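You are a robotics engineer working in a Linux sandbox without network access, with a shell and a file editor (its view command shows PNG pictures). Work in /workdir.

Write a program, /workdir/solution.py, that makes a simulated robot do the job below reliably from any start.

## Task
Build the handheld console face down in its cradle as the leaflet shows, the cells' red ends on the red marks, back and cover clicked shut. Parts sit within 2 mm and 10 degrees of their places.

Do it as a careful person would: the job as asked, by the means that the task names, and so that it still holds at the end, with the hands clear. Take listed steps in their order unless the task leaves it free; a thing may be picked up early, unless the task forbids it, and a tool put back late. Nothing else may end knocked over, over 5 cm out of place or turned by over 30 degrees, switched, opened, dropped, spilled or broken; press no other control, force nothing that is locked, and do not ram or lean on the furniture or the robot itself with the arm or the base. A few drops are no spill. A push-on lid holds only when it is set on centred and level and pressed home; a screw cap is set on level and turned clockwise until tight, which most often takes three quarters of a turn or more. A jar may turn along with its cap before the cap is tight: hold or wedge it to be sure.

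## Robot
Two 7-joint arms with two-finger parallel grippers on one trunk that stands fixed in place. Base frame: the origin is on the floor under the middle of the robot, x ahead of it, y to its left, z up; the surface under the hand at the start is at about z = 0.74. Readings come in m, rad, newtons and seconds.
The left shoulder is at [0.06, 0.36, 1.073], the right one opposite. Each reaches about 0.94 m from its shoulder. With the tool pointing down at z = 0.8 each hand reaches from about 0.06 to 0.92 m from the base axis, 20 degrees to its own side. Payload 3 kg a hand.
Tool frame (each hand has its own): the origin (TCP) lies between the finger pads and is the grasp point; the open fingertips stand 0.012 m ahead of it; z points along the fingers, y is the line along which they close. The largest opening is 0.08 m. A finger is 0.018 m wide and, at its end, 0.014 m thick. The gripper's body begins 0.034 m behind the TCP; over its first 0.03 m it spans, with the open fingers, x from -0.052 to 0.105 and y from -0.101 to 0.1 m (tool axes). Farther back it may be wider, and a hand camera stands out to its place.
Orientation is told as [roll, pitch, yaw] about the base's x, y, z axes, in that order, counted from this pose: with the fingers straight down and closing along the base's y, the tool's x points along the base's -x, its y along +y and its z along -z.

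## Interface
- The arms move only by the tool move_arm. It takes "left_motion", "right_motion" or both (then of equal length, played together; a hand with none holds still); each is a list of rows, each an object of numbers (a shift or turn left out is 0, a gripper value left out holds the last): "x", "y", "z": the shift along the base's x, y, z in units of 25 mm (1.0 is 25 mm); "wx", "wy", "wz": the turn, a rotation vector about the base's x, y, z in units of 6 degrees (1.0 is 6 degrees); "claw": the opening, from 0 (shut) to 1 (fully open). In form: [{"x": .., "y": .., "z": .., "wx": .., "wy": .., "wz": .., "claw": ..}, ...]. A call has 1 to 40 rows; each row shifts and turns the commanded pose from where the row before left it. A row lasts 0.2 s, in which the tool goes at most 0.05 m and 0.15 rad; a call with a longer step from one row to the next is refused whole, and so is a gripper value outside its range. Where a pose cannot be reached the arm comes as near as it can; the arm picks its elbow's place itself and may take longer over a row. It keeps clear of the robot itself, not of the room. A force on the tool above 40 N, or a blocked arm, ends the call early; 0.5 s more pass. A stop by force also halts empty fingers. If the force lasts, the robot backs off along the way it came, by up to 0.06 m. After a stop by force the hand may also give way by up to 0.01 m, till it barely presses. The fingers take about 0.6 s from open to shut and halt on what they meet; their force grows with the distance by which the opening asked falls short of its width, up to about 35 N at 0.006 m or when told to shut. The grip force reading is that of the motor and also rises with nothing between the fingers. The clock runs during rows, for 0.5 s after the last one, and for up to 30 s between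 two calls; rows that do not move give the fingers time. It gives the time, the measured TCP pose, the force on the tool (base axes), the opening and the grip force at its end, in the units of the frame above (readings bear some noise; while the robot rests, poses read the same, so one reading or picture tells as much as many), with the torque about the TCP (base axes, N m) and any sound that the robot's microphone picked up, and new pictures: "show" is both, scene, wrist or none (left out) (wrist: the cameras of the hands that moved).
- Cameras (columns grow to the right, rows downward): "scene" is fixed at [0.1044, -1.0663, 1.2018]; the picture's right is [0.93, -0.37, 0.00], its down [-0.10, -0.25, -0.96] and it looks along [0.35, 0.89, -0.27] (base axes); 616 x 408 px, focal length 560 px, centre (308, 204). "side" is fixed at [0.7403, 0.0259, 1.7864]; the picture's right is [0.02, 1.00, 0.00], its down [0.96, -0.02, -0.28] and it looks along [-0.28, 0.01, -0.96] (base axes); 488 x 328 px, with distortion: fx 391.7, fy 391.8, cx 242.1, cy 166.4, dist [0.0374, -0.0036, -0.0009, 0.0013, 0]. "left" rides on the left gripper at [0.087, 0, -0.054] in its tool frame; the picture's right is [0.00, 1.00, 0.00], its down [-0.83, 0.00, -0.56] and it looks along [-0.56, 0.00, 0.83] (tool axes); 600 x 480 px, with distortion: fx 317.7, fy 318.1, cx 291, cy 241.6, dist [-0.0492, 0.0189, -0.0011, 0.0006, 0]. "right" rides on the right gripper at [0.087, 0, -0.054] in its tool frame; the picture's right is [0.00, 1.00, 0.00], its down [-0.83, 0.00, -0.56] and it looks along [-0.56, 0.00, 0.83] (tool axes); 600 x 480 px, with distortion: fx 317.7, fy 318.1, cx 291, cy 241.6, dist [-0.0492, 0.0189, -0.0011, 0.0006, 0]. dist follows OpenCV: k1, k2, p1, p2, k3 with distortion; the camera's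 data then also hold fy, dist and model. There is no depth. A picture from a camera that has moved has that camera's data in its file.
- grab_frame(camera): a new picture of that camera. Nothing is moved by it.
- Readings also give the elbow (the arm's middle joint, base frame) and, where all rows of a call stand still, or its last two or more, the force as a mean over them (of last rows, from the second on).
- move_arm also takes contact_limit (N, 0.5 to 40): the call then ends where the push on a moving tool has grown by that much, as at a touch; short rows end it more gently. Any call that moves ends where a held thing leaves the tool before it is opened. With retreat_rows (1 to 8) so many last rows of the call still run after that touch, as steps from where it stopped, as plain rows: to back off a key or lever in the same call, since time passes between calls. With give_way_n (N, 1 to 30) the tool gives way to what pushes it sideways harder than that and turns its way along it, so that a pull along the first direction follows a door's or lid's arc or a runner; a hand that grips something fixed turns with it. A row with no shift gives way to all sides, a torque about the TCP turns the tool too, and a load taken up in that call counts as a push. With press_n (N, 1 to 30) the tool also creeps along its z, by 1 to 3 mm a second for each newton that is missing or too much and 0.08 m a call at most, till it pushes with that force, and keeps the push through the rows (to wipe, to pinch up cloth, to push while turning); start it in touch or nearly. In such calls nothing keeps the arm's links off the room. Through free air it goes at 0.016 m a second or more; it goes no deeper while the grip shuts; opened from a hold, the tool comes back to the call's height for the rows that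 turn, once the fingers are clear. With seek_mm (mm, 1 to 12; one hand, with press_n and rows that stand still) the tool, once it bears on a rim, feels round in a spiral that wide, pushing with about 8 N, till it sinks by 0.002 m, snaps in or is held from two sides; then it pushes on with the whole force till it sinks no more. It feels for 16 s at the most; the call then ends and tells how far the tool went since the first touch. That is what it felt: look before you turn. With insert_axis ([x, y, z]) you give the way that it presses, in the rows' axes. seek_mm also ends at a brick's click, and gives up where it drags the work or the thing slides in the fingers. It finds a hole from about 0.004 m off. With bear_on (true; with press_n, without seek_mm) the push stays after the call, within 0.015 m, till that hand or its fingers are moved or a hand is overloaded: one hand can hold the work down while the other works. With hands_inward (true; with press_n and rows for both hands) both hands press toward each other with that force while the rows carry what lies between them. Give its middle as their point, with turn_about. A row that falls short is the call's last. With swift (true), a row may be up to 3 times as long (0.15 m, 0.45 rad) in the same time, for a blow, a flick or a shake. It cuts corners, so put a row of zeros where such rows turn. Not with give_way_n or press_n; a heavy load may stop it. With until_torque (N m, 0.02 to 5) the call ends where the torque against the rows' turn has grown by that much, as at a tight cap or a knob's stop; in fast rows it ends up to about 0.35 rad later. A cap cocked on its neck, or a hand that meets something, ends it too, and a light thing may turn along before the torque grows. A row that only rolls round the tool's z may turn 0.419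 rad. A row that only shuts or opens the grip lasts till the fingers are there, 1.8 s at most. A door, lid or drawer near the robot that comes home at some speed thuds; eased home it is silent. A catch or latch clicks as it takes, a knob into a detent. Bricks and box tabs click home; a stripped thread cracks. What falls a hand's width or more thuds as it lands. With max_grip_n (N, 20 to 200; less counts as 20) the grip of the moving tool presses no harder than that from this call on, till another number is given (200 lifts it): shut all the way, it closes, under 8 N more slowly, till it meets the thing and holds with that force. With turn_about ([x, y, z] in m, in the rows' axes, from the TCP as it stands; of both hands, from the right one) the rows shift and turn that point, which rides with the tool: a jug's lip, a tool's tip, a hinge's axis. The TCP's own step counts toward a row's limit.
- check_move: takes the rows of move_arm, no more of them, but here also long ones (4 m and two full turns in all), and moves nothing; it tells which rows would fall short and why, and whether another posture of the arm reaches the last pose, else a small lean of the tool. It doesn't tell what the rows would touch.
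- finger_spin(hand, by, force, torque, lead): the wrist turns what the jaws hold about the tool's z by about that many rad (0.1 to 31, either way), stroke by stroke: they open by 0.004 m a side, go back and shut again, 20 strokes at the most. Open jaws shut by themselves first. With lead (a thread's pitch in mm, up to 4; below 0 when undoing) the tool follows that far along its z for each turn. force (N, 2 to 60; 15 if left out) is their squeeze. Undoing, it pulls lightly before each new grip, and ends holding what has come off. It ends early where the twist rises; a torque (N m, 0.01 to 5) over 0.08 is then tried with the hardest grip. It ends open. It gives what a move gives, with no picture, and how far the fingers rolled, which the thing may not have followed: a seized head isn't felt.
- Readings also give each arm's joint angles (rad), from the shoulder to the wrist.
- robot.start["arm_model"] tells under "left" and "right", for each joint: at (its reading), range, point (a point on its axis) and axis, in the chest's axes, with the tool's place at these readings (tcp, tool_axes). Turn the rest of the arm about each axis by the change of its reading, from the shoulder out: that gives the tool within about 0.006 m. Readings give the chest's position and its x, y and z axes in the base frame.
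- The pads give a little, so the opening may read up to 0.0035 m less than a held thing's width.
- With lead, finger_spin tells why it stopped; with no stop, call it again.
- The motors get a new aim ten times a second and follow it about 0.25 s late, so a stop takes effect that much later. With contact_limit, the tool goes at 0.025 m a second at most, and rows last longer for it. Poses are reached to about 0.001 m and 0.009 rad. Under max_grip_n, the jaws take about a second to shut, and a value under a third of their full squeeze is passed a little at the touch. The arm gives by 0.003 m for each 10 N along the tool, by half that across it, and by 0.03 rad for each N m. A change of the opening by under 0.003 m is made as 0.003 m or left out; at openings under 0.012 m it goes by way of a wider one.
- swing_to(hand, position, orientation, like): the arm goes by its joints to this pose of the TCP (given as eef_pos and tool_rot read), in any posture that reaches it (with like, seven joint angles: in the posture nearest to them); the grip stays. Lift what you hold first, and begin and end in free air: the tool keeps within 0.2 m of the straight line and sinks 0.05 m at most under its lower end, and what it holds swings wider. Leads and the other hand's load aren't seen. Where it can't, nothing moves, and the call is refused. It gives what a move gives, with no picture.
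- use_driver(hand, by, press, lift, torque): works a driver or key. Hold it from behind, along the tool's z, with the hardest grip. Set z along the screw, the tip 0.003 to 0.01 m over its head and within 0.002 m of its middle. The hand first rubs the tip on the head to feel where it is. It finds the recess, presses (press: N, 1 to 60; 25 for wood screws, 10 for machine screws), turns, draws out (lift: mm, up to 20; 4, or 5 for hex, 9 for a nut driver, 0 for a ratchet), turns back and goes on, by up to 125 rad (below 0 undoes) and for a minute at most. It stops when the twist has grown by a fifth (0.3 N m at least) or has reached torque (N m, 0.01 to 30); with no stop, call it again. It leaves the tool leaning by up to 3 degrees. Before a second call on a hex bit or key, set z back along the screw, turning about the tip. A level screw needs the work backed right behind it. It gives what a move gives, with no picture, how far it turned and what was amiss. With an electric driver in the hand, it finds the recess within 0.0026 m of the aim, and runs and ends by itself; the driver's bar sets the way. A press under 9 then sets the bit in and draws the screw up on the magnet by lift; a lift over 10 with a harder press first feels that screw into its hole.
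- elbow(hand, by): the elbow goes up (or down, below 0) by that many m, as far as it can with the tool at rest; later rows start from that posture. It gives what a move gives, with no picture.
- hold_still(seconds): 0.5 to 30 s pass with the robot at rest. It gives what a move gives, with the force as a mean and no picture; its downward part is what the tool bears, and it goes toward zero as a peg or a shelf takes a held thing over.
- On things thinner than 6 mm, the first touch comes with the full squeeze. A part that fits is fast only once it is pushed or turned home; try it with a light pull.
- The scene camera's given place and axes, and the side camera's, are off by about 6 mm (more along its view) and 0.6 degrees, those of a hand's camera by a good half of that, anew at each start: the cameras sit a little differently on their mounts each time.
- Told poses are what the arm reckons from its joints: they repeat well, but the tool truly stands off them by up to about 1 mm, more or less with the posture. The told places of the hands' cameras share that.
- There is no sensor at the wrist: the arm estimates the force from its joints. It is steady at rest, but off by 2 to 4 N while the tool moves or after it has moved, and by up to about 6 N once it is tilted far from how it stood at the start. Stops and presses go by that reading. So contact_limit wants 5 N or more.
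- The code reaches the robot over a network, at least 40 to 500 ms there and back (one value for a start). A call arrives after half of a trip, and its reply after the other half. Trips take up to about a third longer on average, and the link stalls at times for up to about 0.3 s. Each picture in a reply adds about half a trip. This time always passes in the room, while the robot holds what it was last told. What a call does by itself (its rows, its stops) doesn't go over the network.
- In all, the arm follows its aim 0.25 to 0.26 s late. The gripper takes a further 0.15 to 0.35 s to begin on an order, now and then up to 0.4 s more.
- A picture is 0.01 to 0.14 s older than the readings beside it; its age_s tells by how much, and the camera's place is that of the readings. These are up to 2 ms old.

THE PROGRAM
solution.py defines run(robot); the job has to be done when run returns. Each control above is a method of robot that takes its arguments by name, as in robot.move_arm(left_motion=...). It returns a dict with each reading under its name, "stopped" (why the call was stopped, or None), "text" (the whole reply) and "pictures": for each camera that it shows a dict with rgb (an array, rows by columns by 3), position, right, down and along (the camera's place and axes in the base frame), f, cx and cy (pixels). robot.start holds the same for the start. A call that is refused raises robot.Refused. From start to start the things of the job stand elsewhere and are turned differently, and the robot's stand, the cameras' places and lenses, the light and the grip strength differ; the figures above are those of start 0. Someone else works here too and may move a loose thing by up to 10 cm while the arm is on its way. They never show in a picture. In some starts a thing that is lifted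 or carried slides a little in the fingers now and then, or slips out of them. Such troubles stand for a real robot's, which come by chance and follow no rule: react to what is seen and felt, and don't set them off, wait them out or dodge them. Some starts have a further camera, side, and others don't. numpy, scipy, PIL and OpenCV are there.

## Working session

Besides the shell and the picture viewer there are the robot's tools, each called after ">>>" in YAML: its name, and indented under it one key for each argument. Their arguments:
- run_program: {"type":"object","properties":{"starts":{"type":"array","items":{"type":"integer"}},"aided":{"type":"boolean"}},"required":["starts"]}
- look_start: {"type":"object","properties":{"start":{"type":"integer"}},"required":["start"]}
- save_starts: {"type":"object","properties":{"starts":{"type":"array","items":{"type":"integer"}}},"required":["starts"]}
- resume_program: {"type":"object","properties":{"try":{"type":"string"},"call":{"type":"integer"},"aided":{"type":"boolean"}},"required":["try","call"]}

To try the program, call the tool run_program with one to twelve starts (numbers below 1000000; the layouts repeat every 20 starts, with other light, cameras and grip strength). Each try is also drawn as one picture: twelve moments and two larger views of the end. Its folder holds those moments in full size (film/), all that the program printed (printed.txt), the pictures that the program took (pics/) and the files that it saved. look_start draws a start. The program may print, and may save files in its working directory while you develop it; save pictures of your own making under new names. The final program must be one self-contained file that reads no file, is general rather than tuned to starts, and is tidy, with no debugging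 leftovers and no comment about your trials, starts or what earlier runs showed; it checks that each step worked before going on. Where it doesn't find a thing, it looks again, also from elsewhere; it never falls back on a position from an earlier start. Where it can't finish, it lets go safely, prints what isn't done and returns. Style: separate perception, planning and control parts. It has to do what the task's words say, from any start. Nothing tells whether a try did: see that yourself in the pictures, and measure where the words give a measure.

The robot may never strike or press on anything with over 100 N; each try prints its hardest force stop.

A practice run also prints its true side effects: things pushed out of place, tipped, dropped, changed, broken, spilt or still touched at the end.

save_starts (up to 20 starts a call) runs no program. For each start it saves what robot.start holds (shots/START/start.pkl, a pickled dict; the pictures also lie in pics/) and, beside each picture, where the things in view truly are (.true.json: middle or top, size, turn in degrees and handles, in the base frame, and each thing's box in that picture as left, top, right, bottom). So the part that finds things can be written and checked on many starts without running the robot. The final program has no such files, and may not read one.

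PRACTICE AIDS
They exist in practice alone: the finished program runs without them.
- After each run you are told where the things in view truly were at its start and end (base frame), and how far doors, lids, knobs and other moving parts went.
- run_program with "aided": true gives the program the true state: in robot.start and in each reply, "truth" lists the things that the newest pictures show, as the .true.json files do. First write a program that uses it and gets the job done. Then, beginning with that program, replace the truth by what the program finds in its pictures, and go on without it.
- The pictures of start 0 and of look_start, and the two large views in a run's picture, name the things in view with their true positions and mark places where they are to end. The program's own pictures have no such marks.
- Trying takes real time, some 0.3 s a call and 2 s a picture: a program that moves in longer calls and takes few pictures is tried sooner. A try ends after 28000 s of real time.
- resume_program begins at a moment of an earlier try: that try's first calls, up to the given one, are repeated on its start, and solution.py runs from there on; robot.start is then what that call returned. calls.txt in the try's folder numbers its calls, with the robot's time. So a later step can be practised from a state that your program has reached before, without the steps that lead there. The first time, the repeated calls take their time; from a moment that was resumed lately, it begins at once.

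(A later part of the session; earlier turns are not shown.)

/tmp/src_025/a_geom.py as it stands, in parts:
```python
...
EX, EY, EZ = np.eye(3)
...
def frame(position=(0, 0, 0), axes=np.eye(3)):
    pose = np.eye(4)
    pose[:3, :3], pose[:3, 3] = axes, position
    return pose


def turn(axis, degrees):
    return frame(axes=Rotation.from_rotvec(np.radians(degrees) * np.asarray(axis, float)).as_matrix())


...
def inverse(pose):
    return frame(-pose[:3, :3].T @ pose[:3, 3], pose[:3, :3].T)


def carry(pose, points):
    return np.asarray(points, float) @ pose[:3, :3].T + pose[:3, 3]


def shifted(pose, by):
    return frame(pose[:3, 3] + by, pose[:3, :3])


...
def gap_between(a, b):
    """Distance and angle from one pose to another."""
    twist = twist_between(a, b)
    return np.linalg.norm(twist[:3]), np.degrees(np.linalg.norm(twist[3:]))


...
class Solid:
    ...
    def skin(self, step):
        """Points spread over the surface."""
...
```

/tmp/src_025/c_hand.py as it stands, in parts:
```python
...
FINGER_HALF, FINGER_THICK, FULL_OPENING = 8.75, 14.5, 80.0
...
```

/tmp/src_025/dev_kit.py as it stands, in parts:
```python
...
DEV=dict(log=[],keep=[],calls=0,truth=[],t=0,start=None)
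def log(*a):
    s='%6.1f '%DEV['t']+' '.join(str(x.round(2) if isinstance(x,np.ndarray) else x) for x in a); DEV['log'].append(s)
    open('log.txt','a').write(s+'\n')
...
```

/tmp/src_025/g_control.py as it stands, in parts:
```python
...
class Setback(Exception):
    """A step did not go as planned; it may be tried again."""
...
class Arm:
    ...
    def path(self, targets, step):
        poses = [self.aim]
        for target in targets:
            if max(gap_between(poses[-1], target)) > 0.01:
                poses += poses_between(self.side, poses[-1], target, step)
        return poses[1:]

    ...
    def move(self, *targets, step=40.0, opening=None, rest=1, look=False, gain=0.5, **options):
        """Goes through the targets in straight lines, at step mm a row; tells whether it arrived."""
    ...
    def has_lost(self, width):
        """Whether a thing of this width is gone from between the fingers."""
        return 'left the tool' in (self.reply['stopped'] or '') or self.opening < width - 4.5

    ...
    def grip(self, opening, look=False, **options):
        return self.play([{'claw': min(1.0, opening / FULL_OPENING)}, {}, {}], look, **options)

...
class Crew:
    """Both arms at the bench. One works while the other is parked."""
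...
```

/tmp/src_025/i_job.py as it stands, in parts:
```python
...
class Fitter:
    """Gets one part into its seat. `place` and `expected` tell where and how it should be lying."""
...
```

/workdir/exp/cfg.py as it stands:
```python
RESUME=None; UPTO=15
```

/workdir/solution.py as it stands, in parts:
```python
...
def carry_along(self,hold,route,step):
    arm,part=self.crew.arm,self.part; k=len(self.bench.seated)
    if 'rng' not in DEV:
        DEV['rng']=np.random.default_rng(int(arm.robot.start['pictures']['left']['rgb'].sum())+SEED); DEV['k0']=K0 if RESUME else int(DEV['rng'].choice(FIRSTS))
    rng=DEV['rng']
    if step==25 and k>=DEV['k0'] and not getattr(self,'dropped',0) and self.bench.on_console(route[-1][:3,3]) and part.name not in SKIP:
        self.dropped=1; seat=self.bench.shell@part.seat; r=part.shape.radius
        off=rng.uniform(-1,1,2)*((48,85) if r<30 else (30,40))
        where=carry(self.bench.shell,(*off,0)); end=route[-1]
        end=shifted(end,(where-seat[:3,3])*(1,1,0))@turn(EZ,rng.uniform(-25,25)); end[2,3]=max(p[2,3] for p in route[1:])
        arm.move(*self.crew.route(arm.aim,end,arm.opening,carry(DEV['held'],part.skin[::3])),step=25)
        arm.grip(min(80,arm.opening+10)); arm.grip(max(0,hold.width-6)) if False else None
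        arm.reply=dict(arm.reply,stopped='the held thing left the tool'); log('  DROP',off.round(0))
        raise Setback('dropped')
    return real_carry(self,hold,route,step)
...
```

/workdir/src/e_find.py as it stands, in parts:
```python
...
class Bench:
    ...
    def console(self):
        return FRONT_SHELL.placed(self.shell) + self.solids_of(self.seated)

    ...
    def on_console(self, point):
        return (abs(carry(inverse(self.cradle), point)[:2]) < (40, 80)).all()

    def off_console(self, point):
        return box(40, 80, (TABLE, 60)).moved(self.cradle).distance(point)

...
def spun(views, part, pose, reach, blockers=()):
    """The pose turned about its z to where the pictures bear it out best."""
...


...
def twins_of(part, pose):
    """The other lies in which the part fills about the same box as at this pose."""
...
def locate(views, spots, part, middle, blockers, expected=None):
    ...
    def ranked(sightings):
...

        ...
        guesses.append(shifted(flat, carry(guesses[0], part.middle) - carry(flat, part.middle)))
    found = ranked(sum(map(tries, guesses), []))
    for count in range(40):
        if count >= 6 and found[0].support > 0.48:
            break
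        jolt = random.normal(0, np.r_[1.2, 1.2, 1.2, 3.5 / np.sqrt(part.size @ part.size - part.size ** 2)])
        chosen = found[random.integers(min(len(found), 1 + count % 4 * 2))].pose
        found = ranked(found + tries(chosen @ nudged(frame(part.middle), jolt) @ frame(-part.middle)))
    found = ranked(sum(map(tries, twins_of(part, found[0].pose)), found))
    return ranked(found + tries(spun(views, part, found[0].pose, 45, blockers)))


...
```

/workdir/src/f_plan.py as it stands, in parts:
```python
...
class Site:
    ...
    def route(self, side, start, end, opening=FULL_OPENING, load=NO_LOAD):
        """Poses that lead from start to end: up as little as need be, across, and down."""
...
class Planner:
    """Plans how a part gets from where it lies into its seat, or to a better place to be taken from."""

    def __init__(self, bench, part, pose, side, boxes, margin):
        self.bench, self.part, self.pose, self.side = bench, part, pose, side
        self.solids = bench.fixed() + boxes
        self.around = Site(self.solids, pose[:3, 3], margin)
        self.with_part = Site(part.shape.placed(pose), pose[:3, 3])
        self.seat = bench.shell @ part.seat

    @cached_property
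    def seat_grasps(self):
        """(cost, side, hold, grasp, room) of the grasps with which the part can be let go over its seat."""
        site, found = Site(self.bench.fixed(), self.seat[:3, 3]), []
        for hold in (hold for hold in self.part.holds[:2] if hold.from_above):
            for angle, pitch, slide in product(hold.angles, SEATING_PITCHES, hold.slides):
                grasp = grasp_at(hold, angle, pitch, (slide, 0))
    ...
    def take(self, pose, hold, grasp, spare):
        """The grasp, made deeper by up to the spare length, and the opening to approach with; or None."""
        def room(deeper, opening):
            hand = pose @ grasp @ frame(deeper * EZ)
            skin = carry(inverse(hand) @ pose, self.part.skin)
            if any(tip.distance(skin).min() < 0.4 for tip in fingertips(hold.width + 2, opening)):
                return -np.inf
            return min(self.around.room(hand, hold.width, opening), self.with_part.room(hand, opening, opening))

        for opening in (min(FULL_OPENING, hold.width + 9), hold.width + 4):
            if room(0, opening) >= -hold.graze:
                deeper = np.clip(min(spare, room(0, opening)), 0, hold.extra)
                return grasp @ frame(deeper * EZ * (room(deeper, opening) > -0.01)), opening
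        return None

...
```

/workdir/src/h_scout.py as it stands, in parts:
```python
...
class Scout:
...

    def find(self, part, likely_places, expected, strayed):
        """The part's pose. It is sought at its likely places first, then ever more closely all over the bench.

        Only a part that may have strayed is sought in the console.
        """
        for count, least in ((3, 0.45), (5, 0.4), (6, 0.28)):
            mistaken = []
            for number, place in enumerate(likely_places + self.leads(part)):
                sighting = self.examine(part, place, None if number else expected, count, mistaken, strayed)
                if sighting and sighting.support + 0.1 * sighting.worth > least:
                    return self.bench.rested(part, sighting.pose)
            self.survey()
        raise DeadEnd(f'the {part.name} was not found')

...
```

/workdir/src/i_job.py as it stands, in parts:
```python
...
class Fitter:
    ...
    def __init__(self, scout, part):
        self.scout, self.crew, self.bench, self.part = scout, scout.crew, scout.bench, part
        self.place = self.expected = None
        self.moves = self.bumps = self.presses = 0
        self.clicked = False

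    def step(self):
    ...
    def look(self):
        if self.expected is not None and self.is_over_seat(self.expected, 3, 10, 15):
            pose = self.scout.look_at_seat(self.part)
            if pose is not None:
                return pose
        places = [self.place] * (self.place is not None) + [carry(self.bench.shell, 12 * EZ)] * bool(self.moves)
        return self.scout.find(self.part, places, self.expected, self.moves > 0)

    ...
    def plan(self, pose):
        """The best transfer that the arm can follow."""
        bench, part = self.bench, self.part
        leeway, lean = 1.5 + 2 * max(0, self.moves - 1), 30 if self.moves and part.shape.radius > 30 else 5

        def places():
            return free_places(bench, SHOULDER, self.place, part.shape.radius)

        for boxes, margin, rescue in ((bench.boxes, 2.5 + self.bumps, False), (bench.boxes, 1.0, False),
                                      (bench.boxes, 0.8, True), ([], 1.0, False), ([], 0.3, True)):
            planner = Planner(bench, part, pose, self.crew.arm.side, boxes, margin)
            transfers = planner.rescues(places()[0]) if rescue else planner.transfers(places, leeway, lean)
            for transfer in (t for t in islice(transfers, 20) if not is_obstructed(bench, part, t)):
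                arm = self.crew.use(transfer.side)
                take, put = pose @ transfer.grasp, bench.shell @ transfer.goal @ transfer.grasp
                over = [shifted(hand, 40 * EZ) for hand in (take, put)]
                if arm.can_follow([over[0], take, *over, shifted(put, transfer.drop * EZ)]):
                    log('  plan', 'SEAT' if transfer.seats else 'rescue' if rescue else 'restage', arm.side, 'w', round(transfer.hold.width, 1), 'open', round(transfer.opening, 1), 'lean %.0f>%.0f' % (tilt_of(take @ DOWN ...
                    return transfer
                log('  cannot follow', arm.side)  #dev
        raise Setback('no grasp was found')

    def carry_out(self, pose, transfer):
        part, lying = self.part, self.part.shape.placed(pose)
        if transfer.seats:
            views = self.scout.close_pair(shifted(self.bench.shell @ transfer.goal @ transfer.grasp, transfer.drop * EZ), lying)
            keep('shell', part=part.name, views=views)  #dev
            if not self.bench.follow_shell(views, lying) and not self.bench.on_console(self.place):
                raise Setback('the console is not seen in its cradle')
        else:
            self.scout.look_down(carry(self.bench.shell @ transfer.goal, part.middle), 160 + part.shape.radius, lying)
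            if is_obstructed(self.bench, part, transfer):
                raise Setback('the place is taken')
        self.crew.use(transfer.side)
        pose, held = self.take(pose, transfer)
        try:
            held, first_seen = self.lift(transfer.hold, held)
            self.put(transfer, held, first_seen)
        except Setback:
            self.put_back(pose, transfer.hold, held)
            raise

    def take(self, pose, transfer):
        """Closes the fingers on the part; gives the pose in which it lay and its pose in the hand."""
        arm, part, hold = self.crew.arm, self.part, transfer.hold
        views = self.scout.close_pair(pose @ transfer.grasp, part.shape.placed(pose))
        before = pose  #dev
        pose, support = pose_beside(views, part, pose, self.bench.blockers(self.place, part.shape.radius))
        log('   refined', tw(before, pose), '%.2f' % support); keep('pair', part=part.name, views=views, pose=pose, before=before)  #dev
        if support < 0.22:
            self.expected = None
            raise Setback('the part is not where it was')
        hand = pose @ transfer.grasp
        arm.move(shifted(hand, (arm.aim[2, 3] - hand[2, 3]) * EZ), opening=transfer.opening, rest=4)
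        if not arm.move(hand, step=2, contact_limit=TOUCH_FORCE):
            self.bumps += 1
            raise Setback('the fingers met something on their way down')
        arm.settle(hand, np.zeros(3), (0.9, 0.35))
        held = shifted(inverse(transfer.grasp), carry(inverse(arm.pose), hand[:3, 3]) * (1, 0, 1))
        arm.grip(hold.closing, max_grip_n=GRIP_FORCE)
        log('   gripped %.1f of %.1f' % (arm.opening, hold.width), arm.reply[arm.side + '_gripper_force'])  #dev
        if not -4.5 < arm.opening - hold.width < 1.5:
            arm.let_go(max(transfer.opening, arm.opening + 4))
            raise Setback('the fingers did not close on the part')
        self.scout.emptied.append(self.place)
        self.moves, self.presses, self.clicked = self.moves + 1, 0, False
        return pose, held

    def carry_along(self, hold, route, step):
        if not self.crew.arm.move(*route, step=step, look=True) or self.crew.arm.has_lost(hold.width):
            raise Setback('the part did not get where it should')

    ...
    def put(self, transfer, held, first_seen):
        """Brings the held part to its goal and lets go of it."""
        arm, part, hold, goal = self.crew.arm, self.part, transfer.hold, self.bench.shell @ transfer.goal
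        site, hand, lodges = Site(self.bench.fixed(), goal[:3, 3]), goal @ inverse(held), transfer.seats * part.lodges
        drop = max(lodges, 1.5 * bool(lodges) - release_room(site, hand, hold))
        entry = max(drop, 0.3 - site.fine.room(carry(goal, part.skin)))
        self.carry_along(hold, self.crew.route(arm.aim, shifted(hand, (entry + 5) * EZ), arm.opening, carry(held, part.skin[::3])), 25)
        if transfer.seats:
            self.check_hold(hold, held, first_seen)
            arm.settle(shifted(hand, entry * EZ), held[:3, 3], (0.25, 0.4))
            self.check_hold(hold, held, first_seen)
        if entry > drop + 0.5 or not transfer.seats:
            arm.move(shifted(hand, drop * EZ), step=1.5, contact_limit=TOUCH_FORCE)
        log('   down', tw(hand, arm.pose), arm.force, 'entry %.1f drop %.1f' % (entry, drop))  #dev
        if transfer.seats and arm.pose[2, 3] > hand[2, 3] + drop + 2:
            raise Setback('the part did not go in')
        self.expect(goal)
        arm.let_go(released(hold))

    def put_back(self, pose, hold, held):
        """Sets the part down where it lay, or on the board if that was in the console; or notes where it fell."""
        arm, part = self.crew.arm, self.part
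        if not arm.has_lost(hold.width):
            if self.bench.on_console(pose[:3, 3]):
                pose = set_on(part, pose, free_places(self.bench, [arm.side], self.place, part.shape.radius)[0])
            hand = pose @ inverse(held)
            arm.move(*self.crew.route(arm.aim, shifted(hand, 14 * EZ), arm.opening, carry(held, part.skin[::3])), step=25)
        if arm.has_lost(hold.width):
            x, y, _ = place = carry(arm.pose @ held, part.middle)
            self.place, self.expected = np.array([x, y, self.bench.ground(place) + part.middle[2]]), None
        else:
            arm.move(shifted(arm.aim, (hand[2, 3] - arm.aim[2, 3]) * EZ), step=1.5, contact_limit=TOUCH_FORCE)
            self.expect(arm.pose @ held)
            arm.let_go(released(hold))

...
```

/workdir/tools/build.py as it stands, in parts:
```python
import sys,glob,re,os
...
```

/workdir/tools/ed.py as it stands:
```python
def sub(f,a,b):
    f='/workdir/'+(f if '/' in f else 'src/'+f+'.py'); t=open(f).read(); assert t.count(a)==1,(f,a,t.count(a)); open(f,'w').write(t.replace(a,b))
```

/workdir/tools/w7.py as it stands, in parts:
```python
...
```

View /workdir/view/kv.png

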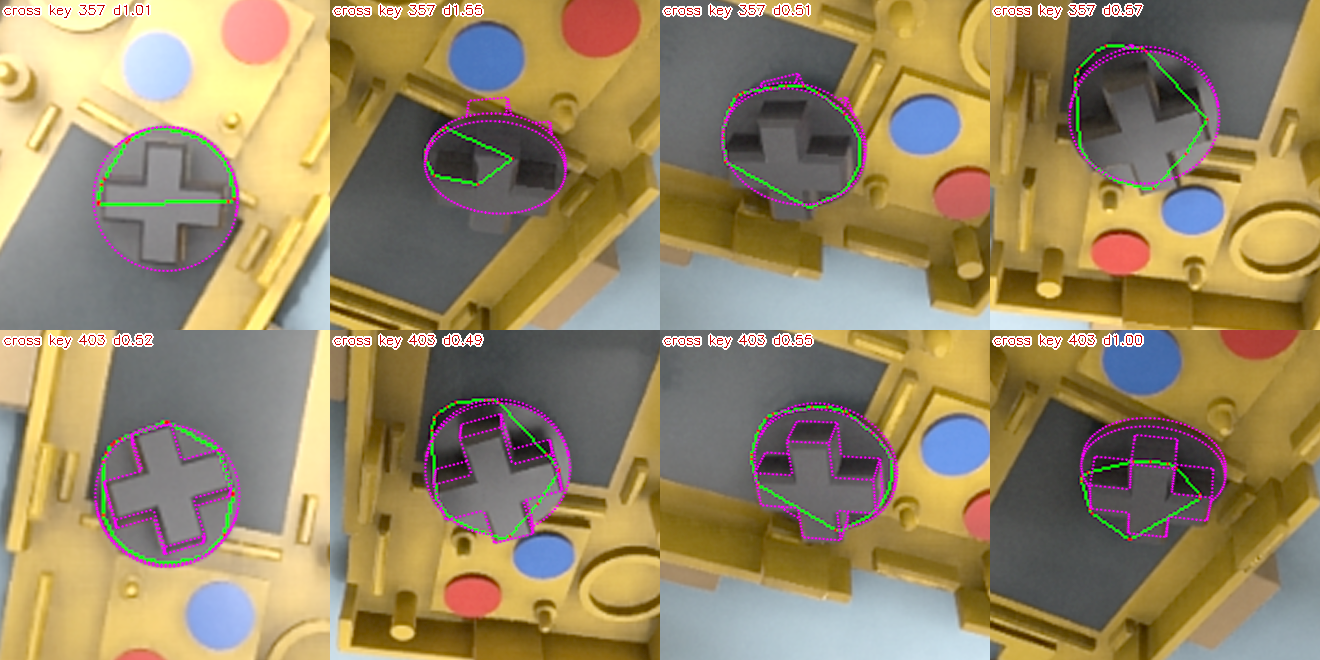

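```bash
cd /workdir; cat > /tmp/e3.py <<'E'
import sys; sys.path.insert(0,'/workdir/tools')
from ed import sub
sub('e_find','''    found = ranked(sum(map(tries, twins_of(part, found[0].pose)), found))
''','''    base = frame(part.shape.solids[0].pose[:3, 3])
    overturned = spun(views, part, found[0].pose @ base @ turn(EX, 180) @ inverse(base), 45, blockers)
    found = ranked(sum(map(tries, twins_of(part, found[0].pose) + [overturned]), found))
''')
sub('f_plan','''    """Plans how a part gets from where it lies into its seat, or to a better place to be taken from."""

    def __init__(self, bench, part, pose, side, boxes, margin):
        self.bench, self.part, self.pose, self.side = bench, part, pose, side
''','''    """Plans how a part gets from where it lies into its seat, or to a better place to be taken from.

    It keeps the fingers a margin from the fixed things and the boxes, and shuns the hand's poses that have failed.
    """

    def __init__(self, bench, part, pose, side, boxes, margin, failed):
        self.bench, self.part, self.pose, self.side, self.failed = bench, part, pose, side, failed
''')
sub('f_plan','''        for opening in (min(FULL_OPENING, hold.width + 9), hold.width + 4):
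''','''        if any(np.less(gap_between(pose @ grasp, hand), (5, 14)).all() for hand in self.failed):
            return None
        for opening in (min(FULL_OPENING, hold.width + 9), hold.width + 4):
''')
sub('i_job','''        self.moves = self.bumps = self.presses = 0
        self.clicked = False
''','''        self.moves = self.presses = 0
        self.clicked, self.failed = False, []
''')
sub('i_job','''        for boxes, margin, rescue in ((bench.boxes, 2.5 + self.bumps, False), (bench.boxes, 1.0, False),
                                      (bench.boxes, 0.8, True), ([], 1.0, False), ([], 0.3, True)):
            planner = Planner(bench, part, pose, self.crew.arm.side, boxes, margin)
''','''        rounds = [(bench.boxes, 2.5 + min(2, len(self.failed)), False), (bench.boxes, 1.0, False),
                  (bench.boxes, 0.8, True), ([], 1.0, False), ([], 0.3, True)]
        for boxes, margin, rescue in rounds[2 * (len(self.failed) % 3 == 2):]:
            planner = Planner(bench, part, pose, self.crew.arm.side, boxes, margin, self.failed)
''')
sub('i_job','''        raise Setback('no grasp was found')
''','''        self.failed = []
        raise Setback('no grasp was found')
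''')
sub('i_job','''        pose, held = self.take(pose, transfer)
''','''        self.failed.append(pose @ transfer.grasp)
        pose, held = self.take(pose, transfer)
        self.failed = []
''')
sub('i_job','''            self.bumps += 1
''','')
sub('i_job','''self.expected, self.moves > 0)''','''self.expected, self.moves > 0, bool(self.failed))''')
sub('h_scout','''expected, strayed):
        """The part's pose. It is sought at its likely places first, then ever more closely all over the bench.

        Only a part that may have strayed is sought in the console.
        """
        for count, least in ((3, 0.45), (5, 0.4), (6, 0.28)):''','''expected, strayed, wary):
        """The part's pose. It is sought at its likely places first, then ever more closely all over the bench.

        Only a part that may have strayed is sought in the console. A wary search takes more pictures.
        """
        for count, least in ((3 + 2 * wary, 0.45), (5, 0.4), (6, 0.28)):''')
sub('i_job','''            arm.move(*self.crew.route(arm.aim, shifted(hand, 14 * EZ), arm.opening, carry(held, part.skin[::3])), step=25)
''','''            if not arm.move(*self.route_with(held, shifted(hand, 14 * EZ)), step=25) and not arm.has_lost(hold.width):
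                arm.move(*self.route_with(held, shifted(hand, 14 * EZ)), step=25)
''')
sub('i_job','''self.crew.route(arm.aim, shifted(hand, (entry + 5) * EZ), arm.opening, carry(held, part.skin[::3])), 25)''','''self.route_with(held, shifted(hand, (entry + 5) * EZ)), 25)''')
sub('i_job','''    def carry_along(self''','''    def route_with(self, held, end):
        return self.crew.route(self.crew.arm.aim, end, self.crew.arm.opening, carry(held, self.part.skin[::3]))

    def carry_along(self''')
sub('tools/w8.py',"[],2.5)","[],2.5,[])")
E
python3 /tmp/e3.py; cd tools; export OMP_NUM_THREADS=1; python3 w4.py 025_start41 cross 300:470; cat w5.py; cat mk.sh
```

```text
seen cross key 312 [np.float64(0.59), np.float64(0.92), np.float64(0.62), None] ('sup 0.45 worth 2.94 tilt 170', np.float64(18.3), 'TRUE [ 0.4 -0.3  0.1] tilt 169') 7.6s
seen cross key 357 [np.float64(1.01), np.float64(1.55), np.float64(0.51), np.float64(0.57)] ('sup 0.42 worth 2.43 tilt 170', np.float64(18.0), 'TRUE [ 0.5 -0.4  0.4] tilt 169') 8.1s
seen cross key 403 [np.float64(0.52), np.float64(0.49), np.float64(0.55), np.float64(1.0)] ('sup 0.42 worth 2.39 tilt 166', np.float64(0.0), 'TRUE [ 0.2 -0.3  1.2] tilt 169') 9.4s
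# gathers all sightings with truth into one file
from kv import *
out=[]
for d in sorted(glob.glob('/workdir/runs/0[12]*')):
    try: K=kept(d.split('/')[-1])
    except Exception: continue
    for k in K:
        if k['tag']=='seen' and k['truth'] and 'place' in k:
            part=KIT[k['part']]; c=carry(k['pose'],part.middle)
            T=[t for t in k['truth'] if t['name']==TRUE_NAME[part.name.split()[0]] and np.linalg.norm(1000*np.array(t['centre'])-c)<8]
            if T: out.append(dict(k,run=d.split('/')[-1],true=T[0],truth=T))
pickle.dump(out,open('/workdir/data/seen.pkl','wb'))
from collections import Counter
print(Counter((k['part'].split()[-2] if 'key' in k['part'] else k['part'],int(round((k['true'].get('tilt') or 0)/45)*45)) for k in out))
print(out[0]['true'])
for k in out:
    e,t=tilt_of(k['pose']),k['true'].get('tilt') or 0
    if abs(e-t)>9 and 'cell' not in k['part']: print(k['run'],k['part'],round(k['t']),round(e),t)
#!/bin/bash
# mk.sh [run_dir k [upto [exp]]]: dev build, whole or resumed at part k
cd /workdir
if [ -n "$1" ]; then
 d=$(ls -d runs/$1* | tail -1); echo "RESUME='/workdir/$d/state$2.pkl'; UPTO=${3:-15}" > exp/cfg.py
 python3 - <<P
import pickle
t=pickle.load(open('$d/state$2.pkl','rb'))['t']
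print('$d',[l.strip() for l in open('$d/calls.txt') if abs(float(l.split()[1])-t)<0.15])
P
else echo "RESUME=None; UPTO=15" > exp/cfg.py; fi
python3 tools/build.py exp/cfg.py exp/j1.py $4
```

```bash
cd /workdir/tools; export OMP_NUM_THREADS=1; python3 w5.py | cut -c1-400 | tail -12; timeout 520 python3 w7.py "(n=='cover' and i%2==0) or i%7==0"
```

```text
025_start47 cover 2131 0 180
025_start47 cover 2199 0 180
025_start47 cover 2247 0 180
025_start47 cover 2316 0 180
025_start47 cover 2377 0 180
025_start47 cover 2435 0 180
025_start47 cover 2504 0 180
025_start47 cover 2557 0 180
025_start47 cover 2615 0 180
025_start47 cover 2664 0 180
025_start47 cover 2732 0 180
025_start47 cover 2800 0 180
017_start6 red key 379 [19.27 29.    0.52  1.48  1.64]
017_start6 red key 970 [21.95 29.    0.54  1.7   1.61]
017_start8 start key strip 606 [90.   74.    0.37  1.12  1.09]
025_start44 near cell 2210 [ 0.   15.    0.3   2.25  2.83]
025_start47 start key strip 534 [90.   74.    0.38 -0.24  1.62]
153 [50.34 51.71  0.56  3.58  0.93]
```

```bash
cd /workdir; cat > exp/drop.py <<'E'
# dev only: lets parts fall once, over the console or somewhere on their way
real_carry=Fitter.carry_along
def carry_along(self,hold,route,step):
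    arm,part=self.crew.arm,self.part; k=len(self.bench.seated)
    if 'rng' not in DEV:
        DEV['rng']=np.random.default_rng(int(arm.robot.start['pictures']['left']['rgb'].sum())+SEED); DEV['k0']=K0 if RESUME else int(DEV['rng'].choice(FIRSTS))
    rng=DEV['rng']
    if step==25 and k>=DEV['k0'] and not getattr(self,'dropped',0) and self.bench.on_console(route[-1][:3,3]) and part.name not in SKIP:
        self.dropped=1; seat=self.bench.shell@part.seat; r=part.shape.radius
        way=arm.path(route,10); over=[i for i,p in enumerate(way) if self.bench.off_console(carry(p@DEV['held'],part.middle))<r+10]
        n=int(rng.choice(over)) if rng.random()<OVER else int(rng.integers(len(way)))
        arm.move(*way[:n+1],step=25)
        arm.grip(min(80,arm.opening+10))
        arm.reply=dict(arm.reply,stopped='the held thing left the tool'); log('  DROP',carry(inverse(self.bench.shell)@arm.pose@DEV['held'],(0,0,0)).round(0))
        raise Setback('dropped')
    return real_carry(self,hold,route,step)
Fitter.carry_along=carry_along
real_put=Fitter.put
def put(self,transfer,held,first): DEV['held']=held; return real_put(self,transfer,held,first)
Fitter.put=put
real_persist=Crew.persist
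Crew.persist=lambda self,step,tries,goal: real_persist(self,step,min(tries,13),goal)
SEED=0; K0=0; FIRSTS=(0,2,3,3,5,6,8,10); SKIP=(); OVER=0.75
E
tools/mk.sh "" "" "" exp/drop.py
```

```text
built 2148 lines
```

>>> run_program:
  starts: [48,49,50,51,52,53,54,55]
  aided: true

```text
start 48: the program ran to its end; ended at 903 s after 312 calls; force stops 0; side effects: none; picture: runs/026_start48/film.png
truly, at the start (base frame, m): cross key middle [0.443, -0.073, 0.751], turned -87.0 degrees; round key middle [0.565, 0.132, 0.759], turned -105.0 degrees; round key middle [0.528, -0.02, 0.759], turned 158.0 degrees; start key strip middle [0.48, -0.331, 0.744], turned -41.0 degrees; shoulder key middle [0.428, 0.137, 0.745], turned -82.0 degrees; shoulder key middle [0.585, -0.18, 0.759], turned -172.0 degrees; rubber pad middle [0.622, -0.139, 0.764], turned -90.0 degrees; rubber pad middle [0.622, -0.239, 0.764], turned -90.0 degrees; screen module middle [0.707, -0.149, 0.764], turned -90.0 degrees; loudspeaker middle [0.72, -0.296, 0.758], turned 81.0 degrees; circuit board middle [0.592, 0.271, 0.767], turned -90.0 degrees; back shell middle [0.706, 0.362, 0.765], turned 104.0 degrees; penlight cell middle [0.496, 0.216, 0.766], turned -90.0 degrees; penlight cell middle [0.496, 0.126, 0.766], turned -90.0 degrees; cell cover middle [0.579, 0.41, 0.759], turned -7.0 degrees; phono plug middle [0.599, -0.435, 0.746], turned -90.0 degrees
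truly, at the end (base frame, m): cross key middle [0.641, -0.013, 0.763], turned -90.0 degrees; round key middle [0.648, 0.103, 0.763], turned -110.0 degrees; round key middle [0.635, 0.087, 0.763], turned 169.0 degrees; start key strip middle [0.48, -0.331, 0.744], turned -41.0 degrees; shoulder key middle [0.676, 0.095, 0.768], turned -89.0 degrees; shoulder key middle [0.653, 0.045, 0.768], turned -9.0 degrees; rubber pad middle [0.622, -0.139, 0.764], turned -90.0 degrees; rubber pad middle [0.622, -0.239, 0.764], turned -90.0 degrees; screen module middle [0.707, -0.149, 0.764], turned -90.0 degrees; loudspeaker middle [0.72, -0.296, 0.758], turned 81.0 degrees; circuit board middle [0.592, 0.271, 0.767], turned -90.0 degrees; back shell middle [0.706, 0.362, 0.765], turned 104.0 degrees; penlight cell middle [0.496, 0.216, 0.766], turned -90.0 degrees; penlight cell middle [0.496, 0.126, 0.766], turned -90.0 degrees; cell cover middle [0.579, 0.41, 0.759], turned -7.0 degrees; patch lead middle [0.505, 0.533, 0.743]
Stopped: the right shoulder key was not found. Not fitted: right shoulder key, start key strip, loudspeaker, screen, teal pad, purple pad, circuit board, back shell, near cell, far cell, cover.
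4 parts, t 902.7 setbacks 2

start 49: the program ran to its end; ended at 1612 s after 601 calls; force stops 0; side effects: none; picture: runs/026_start49/film.png
truly, at the start (base frame, m): cross key middle [0.407, 0.037, 0.759], turned 176.0 degrees; round key middle [0.451, -0.032, 0.759], turned -23.0 degrees; round key middle [0.405, 0.202, 0.759], turned -35.0 degrees; start key strip middle [0.517, -0.158, 0.759], turned -104.0 degrees; shoulder key middle [0.395, -0.245, 0.754], turned 168.0 degrees; shoulder key middle [0.465, 0.047, 0.759], turned -137.0 degrees; rubber pad middle [0.572, -0.089, 0.764], turned -90.0 degrees; rubber pad middle [0.572, -0.189, 0.764], turned -90.0 degrees; screen module middle [0.657, -0.099, 0.764], turned -90.0 degrees; loudspeaker middle [0.69, -0.236, 0.758], turned 96.0 degrees; circuit board middle [0.542, 0.321, 0.767], turned -90.0 degrees; back shell middle [0.647, 0.321, 0.765], turned -90.0 degrees; penlight cell middle [0.446, 0.266, 0.766], turned -90.0 degrees; penlight cell middle [0.446, 0.176, 0.766], turned -90.0 degrees; cell cover middle [0.45, 0.348, 0.763], turned 136.0 degrees; phono plug middle [0.548, -0.385, 0.746], turned -90.0 degrees
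truly, at the end (base frame, m): cross key middle [0.591, 0.037, 0.763], turned 179.0 degrees; round key middle [0.599, 0.153, 0.763], turned -22.0 degrees; round key middle [0.586, 0.137, 0.763], turned -46.0 degrees; start key strip middle [0.56, 0.091, 0.763], turned -90.0 degrees; shoulder key middle [0.626, 0.144, 0.768], turned -90.0 degrees; rubber pad middle [0.591, 0.037, 0.77], turned -90.0 degrees; rubber pad middle [0.593, 0.145, 0.77], turned -90.0 degrees; screen module middle [0.596, 0.091, 0.766], turned -91.0 degrees; loudspeaker middle [0.563, 0.147, 0.767], turned 132.0 degrees; circuit board middle [0.587, 0.091, 0.778], turned -90.0 degrees; back shell middle [0.587, 0.091, 0.786], turned -91.0 degrees; penlight cell middle [0.579, 0.091, 0.793], turned 89.0 degrees; penlight cell middle [0.596, 0.091, 0.793], turned -91.0 degrees; cell cover middle [0.587, 0.091, 0.795], turned 89.0 degrees; patch lead middle [0.455, -0.475, 0.743]; patch lead middle [0.455, 0.583, 0.743]
The console is built.
15 parts, t 1611.9 setbacks 7

start 50: the program ran to its end; ended at 963 s after 291 calls; force stops 0; side effects: none; picture: runs/026_start50/film.png
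truly, at the start (base frame, m): cross key middle [0.475, -0.257, 0.759], turned -127.0 degrees; round key middle [0.417, 0.038, 0.759], turned 170.0 degrees; round key middle [0.49, 0.038, 0.759], turned -70.0 degrees; start key strip middle [0.516, -0.028, 0.759], turned -124.0 degrees; shoulder key middle [0.558, -0.297, 0.745], turned -3.0 degrees; shoulder key middle [0.394, -0.064, 0.744], turned 89.0 degrees; rubber pad middle [0.572, -0.089, 0.764], turned -90.0 degrees; rubber pad middle [0.572, -0.189, 0.764], turned -90.0 degrees; screen module middle [0.657, -0.099, 0.764], turned -90.0 degrees; loudspeaker middle [0.707, -0.279, 0.744], turned -9.0 degrees; circuit board middle [0.542, 0.321, 0.767], turned -90.0 degrees; back shell middle [0.647, 0.321, 0.765], turned -90.0 degrees; penlight cell middle [0.446, 0.266, 0.766], turned -90.0 degrees; penlight cell middle [0.446, 0.176, 0.766], turned -90.0 degrees; cell cover middle [0.438, 0.394, 0.763], turned 83.0 degrees; front shell middle [0.587, 0.091, 0.77], turned -90.0 degrees
truly, at the end (base frame, m): cross key middle [0.591, 0.037, 0.763], turned -92.0 degrees; round key middle [0.598, 0.153, 0.763], turned 169.0 degrees; start key strip middle [0.516, -0.028, 0.759], turned -124.0 degrees; shoulder key middle [0.616, 0.087, 0.767], turned -101.0 degrees; shoulder key middle [0.626, 0.145, 0.768], turned -90.0 degrees; rubber pad middle [0.572, -0.089, 0.764], turned -90.0 degrees; rubber pad middle [0.572, -0.189, 0.764], turned -90.0 degrees; screen module middle [0.657, -0.099, 0.764], turned -90.0 degrees; loudspeaker middle [0.707, -0.279, 0.744], turned -9.0 degrees; circuit board middle [0.542, 0.321, 0.767], turned -90.0 degrees; back shell middle [0.647, 0.321, 0.765], turned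 -90.0 degrees; penlight cell middle [0.446, 0.266, 0.766], turned -90.0 degrees; penlight cell middle [0.446, 0.176, 0.766], turned -90.0 degrees; cell cover middle [0.438, 0.394, 0.763], turned 83.0 degrees; patch lead middle [0.455, -0.475, 0.743]; patch lead middle [0.455, 0.583, 0.743]
Stopped: the right shoulder key was not found. Not fitted: right shoulder key, start key strip, loudspeaker, screen, teal pad, purple pad, circuit board, back shell, near cell, far cell, cover.
4 parts, t 962.5 setbacks 1

start 51: the program ran to its end; ended at 1300 s after 392 calls; force stops 0; side effects: none; picture: runs/026_start51/film.png
truly, at the start (base frame, m): cross key middle [0.577, -0.154, 0.759], turned -109.0 degrees; round key middle [0.65, -0.151, 0.759], turned 29.0 degrees; round key middle [0.565, -0.097, 0.759], turned 14.0 degrees; start key strip middle [0.547, -0.343, 0.744], turned -90.0 degrees; shoulder key middle [0.565, 0.034, 0.759], turned -104.0 degrees; shoulder key middle [0.664, -0.321, 0.759], turned 37.0 degrees; rubber pad middle [0.722, -0.239, 0.764], turned -90.0 degrees; rubber pad middle [0.722, -0.339, 0.764], turned -90.0 degrees; screen module middle [0.807, -0.249, 0.764], turned -90.0 degrees; loudspeaker middle [0.773, -0.184, 0.758], turned -65.0 degrees; circuit board middle [0.692, 0.171, 0.767], turned -90.0 degrees; back shell middle [0.825, 0.233, 0.765], turned 158.0 degrees; penlight cell middle [0.596, 0.116, 0.766], turned -90.0 degrees; penlight cell middle [0.596, 0.026, 0.766], turned -90.0 degrees; cell cover middle [0.54, 0.206, 0.759], turned 115.0 degrees; patch lead middle [0.605, -0.556, 0.743]
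truly, at the end (base frame, m): cross key middle [0.741, -0.113, 0.763], turned -90.0 degrees; round key middle [0.749, 0.003, 0.763], turned 37.0 degrees; round key middle [0.736, -0.013, 0.763], turned 18.0 degrees; start key strip middle [0.711, -0.058, 0.763], turned 91.0 degrees; shoulder key middle [0.776, -0.006, 0.768], turned -90.0 degrees; shoulder key middle [0.776, -0.114, 0.768], turned -91.0 degrees; rubber pad middle [0.722, -0.239, 0.764], turned -90.0 degrees; rubber pad middle [0.722, -0.339, 0.764], turned -90.0 degrees; screen module middle [0.807, -0.249, 0.764], turned -90.0 degrees; loudspeaker middle [0.713, -0.004, 0.767], turned -48.0 degrees; circuit board middle [0.692, 0.171, 0.767], turned -90.0 degrees; back shell middle [0.825, 0.233, 0.765], turned 158.0 degrees; penlight cell middle [0.596, 0.116, 0.766], turned -90.0 degrees; penlight cell middle [0.596, 0.026, 0.766], turned -90.0 degrees; cell cover middle [0.54, 0.206, 0.759], turned 115.0 degrees; patch lead middle [0.606, 0.501, 0.743]
Stopped: the loudspeaker was not found. Not fitted: loudspeaker, screen, teal pad, purple pad, circuit board, back shell, near cell, far cell, cover.
6 parts, t 1300.2 setbacks 2

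start 52: the program ran to its end; ended at 1961 s after 790 calls; force stops 0; side effects: none; picture: runs/026_start52/film.png
truly, at the start (base frame, m): cross key middle [0.488, -0.009, 0.745], turned -169.0 degrees; round key middle [0.601, -0.365, 0.759], turned 101.0 degrees; round key middle [0.576, -0.146, 0.759], turned 144.0 degrees; start key strip middle [0.587, -0.067, 0.759], turned -133.0 degrees; shoulder key middle [0.564, -0.334, 0.759], turned -173.0 degrees; shoulder key middle [0.479, -0.36, 0.744], turned 94.0 degrees; rubber pad middle [0.672, -0.189, 0.764], turned -90.0 degrees; rubber pad middle [0.672, -0.289, 0.764], turned -90.0 degrees; screen module middle [0.757, -0.199, 0.764], turned -90.0 degrees; loudspeaker middle [0.718, -0.395, 0.744], turned -20.0 degrees; circuit board middle [0.642, 0.221, 0.767], turned -90.0 degrees; back shell middle [0.755, 0.22, 0.765], turned -90.0 degrees; penlight cell middle [0.546, 0.166, 0.766], turned -90.0 degrees; penlight cell middle [0.546, 0.076, 0.766], turned -90.0 degrees; cell cover middle [0.488, 0.163, 0.759], turned 161.0 degrees; phono plug middle [0.649, -0.485, 0.746], turned -90.0 degrees
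truly, at the end (base frame, m): cross key middle [0.692, -0.062, 0.763], turned -179.0 degrees; start key strip middle [0.66, -0.008, 0.763], turned -89.0 degrees; shoulder key middle [0.725, 0.046, 0.768], turned -90.0 degrees; shoulder key middle [0.726, -0.062, 0.768], turned -90.0 degrees; rubber pad middle [0.691, -0.062, 0.77], turned -89.0 degrees; rubber pad middle [0.691, 0.046, 0.77], turned -88.0 degrees; screen module middle [0.695, -0.008, 0.766], turned -90.0 degrees; circuit board middle [0.687, -0.008, 0.778], turned -90.0 degrees; back shell middle [0.687, -0.008, 0.786], turned -90.0 degrees; penlight cell middle [0.678, -0.009, 0.793], turned 92.0 degrees; penlight cell middle [0.696, -0.008, 0.793], turned -89.0 degrees; cell cover middle [0.687, -0.008, 0.795], turned 91.0 degrees; patch lead middle [0.555, 0.483, 0.743]; patch lead middle [0.555, -0.506, 0.743]; patch lead middle [0.556, 0.551, 0.743]; patch lead middle [0.556, -0.575, 0.743]
The console is built.
15 parts, t 1960.7 setbacks 13

start 53: the program ran to its end; ended at 2164 s after 729 calls; force stops 0; side effects: pocket cell1 on the floor; picture: runs/026_start53/film.png
truly, at the start (base frame, m): cross key middle [0.534, 0.09, 0.745], turned 85.0 degrees; round key middle [0.595, -0.067, 0.759], turned 59.0 degrees; round key middle [0.67, -0.235, 0.759], turned 112.0 degrees; start key strip middle [0.555, -0.06, 0.759], turned -43.0 degrees; shoulder key middle [0.656, 0.062, 0.759], turned 80.0 degrees; shoulder key middle [0.539, -0.167, 0.745], turned 71.0 degrees; rubber pad middle [0.722, -0.089, 0.764], turned -90.0 degrees; rubber pad middle [0.722, -0.189, 0.764], turned -90.0 degrees; screen module middle [0.807, -0.099, 0.764], turned -90.0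 degrees; loudspeaker middle [0.799, -0.258, 0.758], turned -166.0 degrees; circuit board middle [0.692, 0.321, 0.767], turned -90.0 degrees; back shell middle [0.785, 0.314, 0.765], turned -88.0 degrees; penlight cell middle [0.596, 0.266, 0.766], turned -90.0 degrees; penlight cell middle [0.596, 0.176, 0.766], turned -90.0 degrees; cell cover middle [0.651, 0.433, 0.763], turned -169.0 degrees; patch lead middle [0.605, -0.406, 0.743]
truly, at the end (base frame, m): cross key middle [0.74, 0.036, 0.763], turned 90.0 degrees; start key strip middle [0.71, 0.09, 0.763], turned -90.0 degrees; shoulder key middle [0.775, 0.145, 0.768], turned -90.0 degrees; shoulder key middle [0.775, 0.037, 0.768], turned -90.0 degrees; rubber pad middle [0.741, 0.037, 0.77], turned -89.0 degrees; rubber pad middle [0.741, 0.144, 0.77], turned -89.0 degrees; screen module middle [0.744, 0.091, 0.766], turned -90.0 degrees; loudspeaker middle [0.712, 0.146, 0.767], turned -126.0 degrees; circuit board middle [0.736, 0.09, 0.778], turned -90.0 degrees; back shell middle [0.737, 0.091, 0.786], turned -90.0 degrees; penlight cell middle [0.728, 0.091, 0.793], turned 90.0 degrees; penlight cell middle [0.349, 0.208, 0.007], turned 126.0 degrees; cell cover middle [0.651, 0.433, 0.763], turned -169.0 degrees; patch lead middle [0.605, -0.475, 0.743]; patch lead middle [0.605, 0.583, 0.743]; patch lead middle [0.605, -0.406, 0.743]
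Stopped: the far cell was not found. Not fitted: far cell, cover.
13 parts, t 2163.9 setbacks 5

start 54: the program ran to its end; ended at 1825 s after 667 calls; force stops 0; side effects: pocket cell1 on the floor; picture: runs/026_start54/film.png
truly, at the start (base frame, m): cross key middle [0.491, 0.132, 0.759], turned 118.0 degrees; round key middle [0.411, -0.172, 0.759], turned -88.0 degrees; round key middle [0.434, -0.009, 0.759], turned -100.0 degrees; start key strip middle [0.486, -0.334, 0.744], turned 177.0 degrees; shoulder key middle [0.48, -0.05, 0.759], turned 93.0 degrees; shoulder key middle [0.413, 0.067, 0.759], turned 27.0 degrees; rubber pad middle [0.572, -0.139, 0.764], turned -90.0 degrees; rubber pad middle [0.572, -0.239, 0.764], turned -90.0 degrees; screen module middle [0.657, -0.149, 0.764], turned -90.0 degrees; loudspeaker middle [0.691, -0.262, 0.758], turned -69.0 degrees; circuit board middle [0.542, 0.271, 0.767], turned -90.0 degrees; back shell middle [0.636, 0.336, 0.765], turned -97.0 degrees; penlight cell middle [0.446, 0.216, 0.766], turned -90.0 degrees; penlight cell middle [0.446, 0.126, 0.766], turned -90.0 degrees; cell cover middle [0.395, 0.288, 0.761], turned 152.0 degrees; front shell middle [0.587, 0.041, 0.77], turned -90.0 degrees
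truly, at the end (base frame, m): cross key middle [0.592, -0.013, 0.763], turned 180.0 degrees; shoulder key middle [0.626, -0.013, 0.768], turned -89.0 degrees; rubber pad middle [0.592, -0.013, 0.77], turned -89.0 degrees; rubber pad middle [0.592, 0.095, 0.77], turned -89.0 degrees; screen module middle [0.595, 0.041, 0.766], turned -89.0 degrees; loudspeaker middle [0.563, 0.096, 0.767], turned -35.0 degrees; circuit board middle [0.587, 0.042, 0.778], turned -89.0 degrees; back shell middle [0.587, 0.041, 0.786], turned -90.0 degrees; penlight cell middle [0.578, 0.041, 0.793], turned 90.0 degrees; penlight cell middle [0.266, 0.021, 0.007], turned -143.0 degrees; cell cover middle [0.395, 0.288, 0.761], turned 152.0 degrees; patch lead middle [0.456, -0.525, 0.743]; patch lead middle [0.455, 0.533, 0.743]; patch lead middle [0.455, -0.456, 0.743]; patch lead middle [0.456, 0.601, 0.743]; monitor plug middle [0.551, -0.505, 0.746], turned -90.0 degrees
Stopped: the far cell was not found. Not fitted: far cell, cover.
13 parts, t 1824.6 setbacks 9

start 55: the program ran to its end; ended at 2390 s after 857 calls; force stops 0; side effects: none; picture: runs/026_start55/film.png
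truly, at the start (base frame, m): cross key middle [0.676, -0.289, 0.745], turned -17.0 degrees; round key middle [0.497, 0.127, 0.759], turned 107.0 degrees; round key middle [0.441, 0.135, 0.759], turned -178.0 degrees; start key strip middle [0.445, -0.007, 0.759], turned 100.0 degrees; shoulder key middle [0.44, -0.385, 0.744], turned -52.0 degrees; shoulder key middle [0.383, -0.055, 0.759], turned 7.0 degrees; rubber pad middle [0.522, -0.189, 0.764], turned -90.0 degrees; rubber pad middle [0.522, -0.289, 0.764], turned -90.0 degrees; screen module middle [0.607, -0.199, 0.764], turned -90.0 degrees; loudspeaker middle [0.566, -0.135, 0.758], turned 91.0 degrees; circuit board middle [0.492, 0.221, 0.767], turned -90.0 degrees; back shell middle [0.597, 0.221, 0.765], turned -90.0 degrees; penlight cell middle [0.396, 0.166, 0.766], turned -90.0 degrees; penlight cell middle [0.396, 0.076, 0.766], turned -90.0 degrees; cell cover middle [0.397, 0.35, 0.763], turned 0.0 degrees; phono plug middle [0.499, -0.485, 0.746], turned -90.0 degrees
truly, at the end (base frame, m): cross key middle [0.542, -0.063, 0.763], turned 0.0 degrees; round key middle [0.548, 0.053, 0.763], turned 103.0 degrees; round key middle [0.535, 0.037, 0.763], turned 148.0 degrees; start key strip middle [0.511, -0.009, 0.763], turned 90.0 degrees; shoulder key middle [0.576, 0.045, 0.768], turned -89.0 degrees; shoulder key middle [0.576, -0.063, 0.768], turned -90.0 degrees; rubber pad middle [0.541, -0.063, 0.77], turned -88.0 degrees; rubber pad middle [0.542, 0.045, 0.77], turned -89.0 degrees; screen module middle [0.546, -0.008, 0.766], turned -90.0 degrees; loudspeaker middle [0.514, 0.046, 0.767], turned 99.0 degrees; circuit board middle [0.538, -0.009, 0.778], turned -90.0 degrees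; back shell middle [0.538, -0.009, 0.786], turned -90.0 degrees; penlight cell middle [0.547, -0.009, 0.793], turned -90.0 degrees; penlight cell middle [0.529, -0.009, 0.793], turned 91.0 degrees; cell cover middle [0.538, -0.009, 0.795], turned -90.0 degrees; patch lead middle [0.405, -0.506, 0.743]
The console is built.
15 parts, t 2389.5 setbacks 9
```

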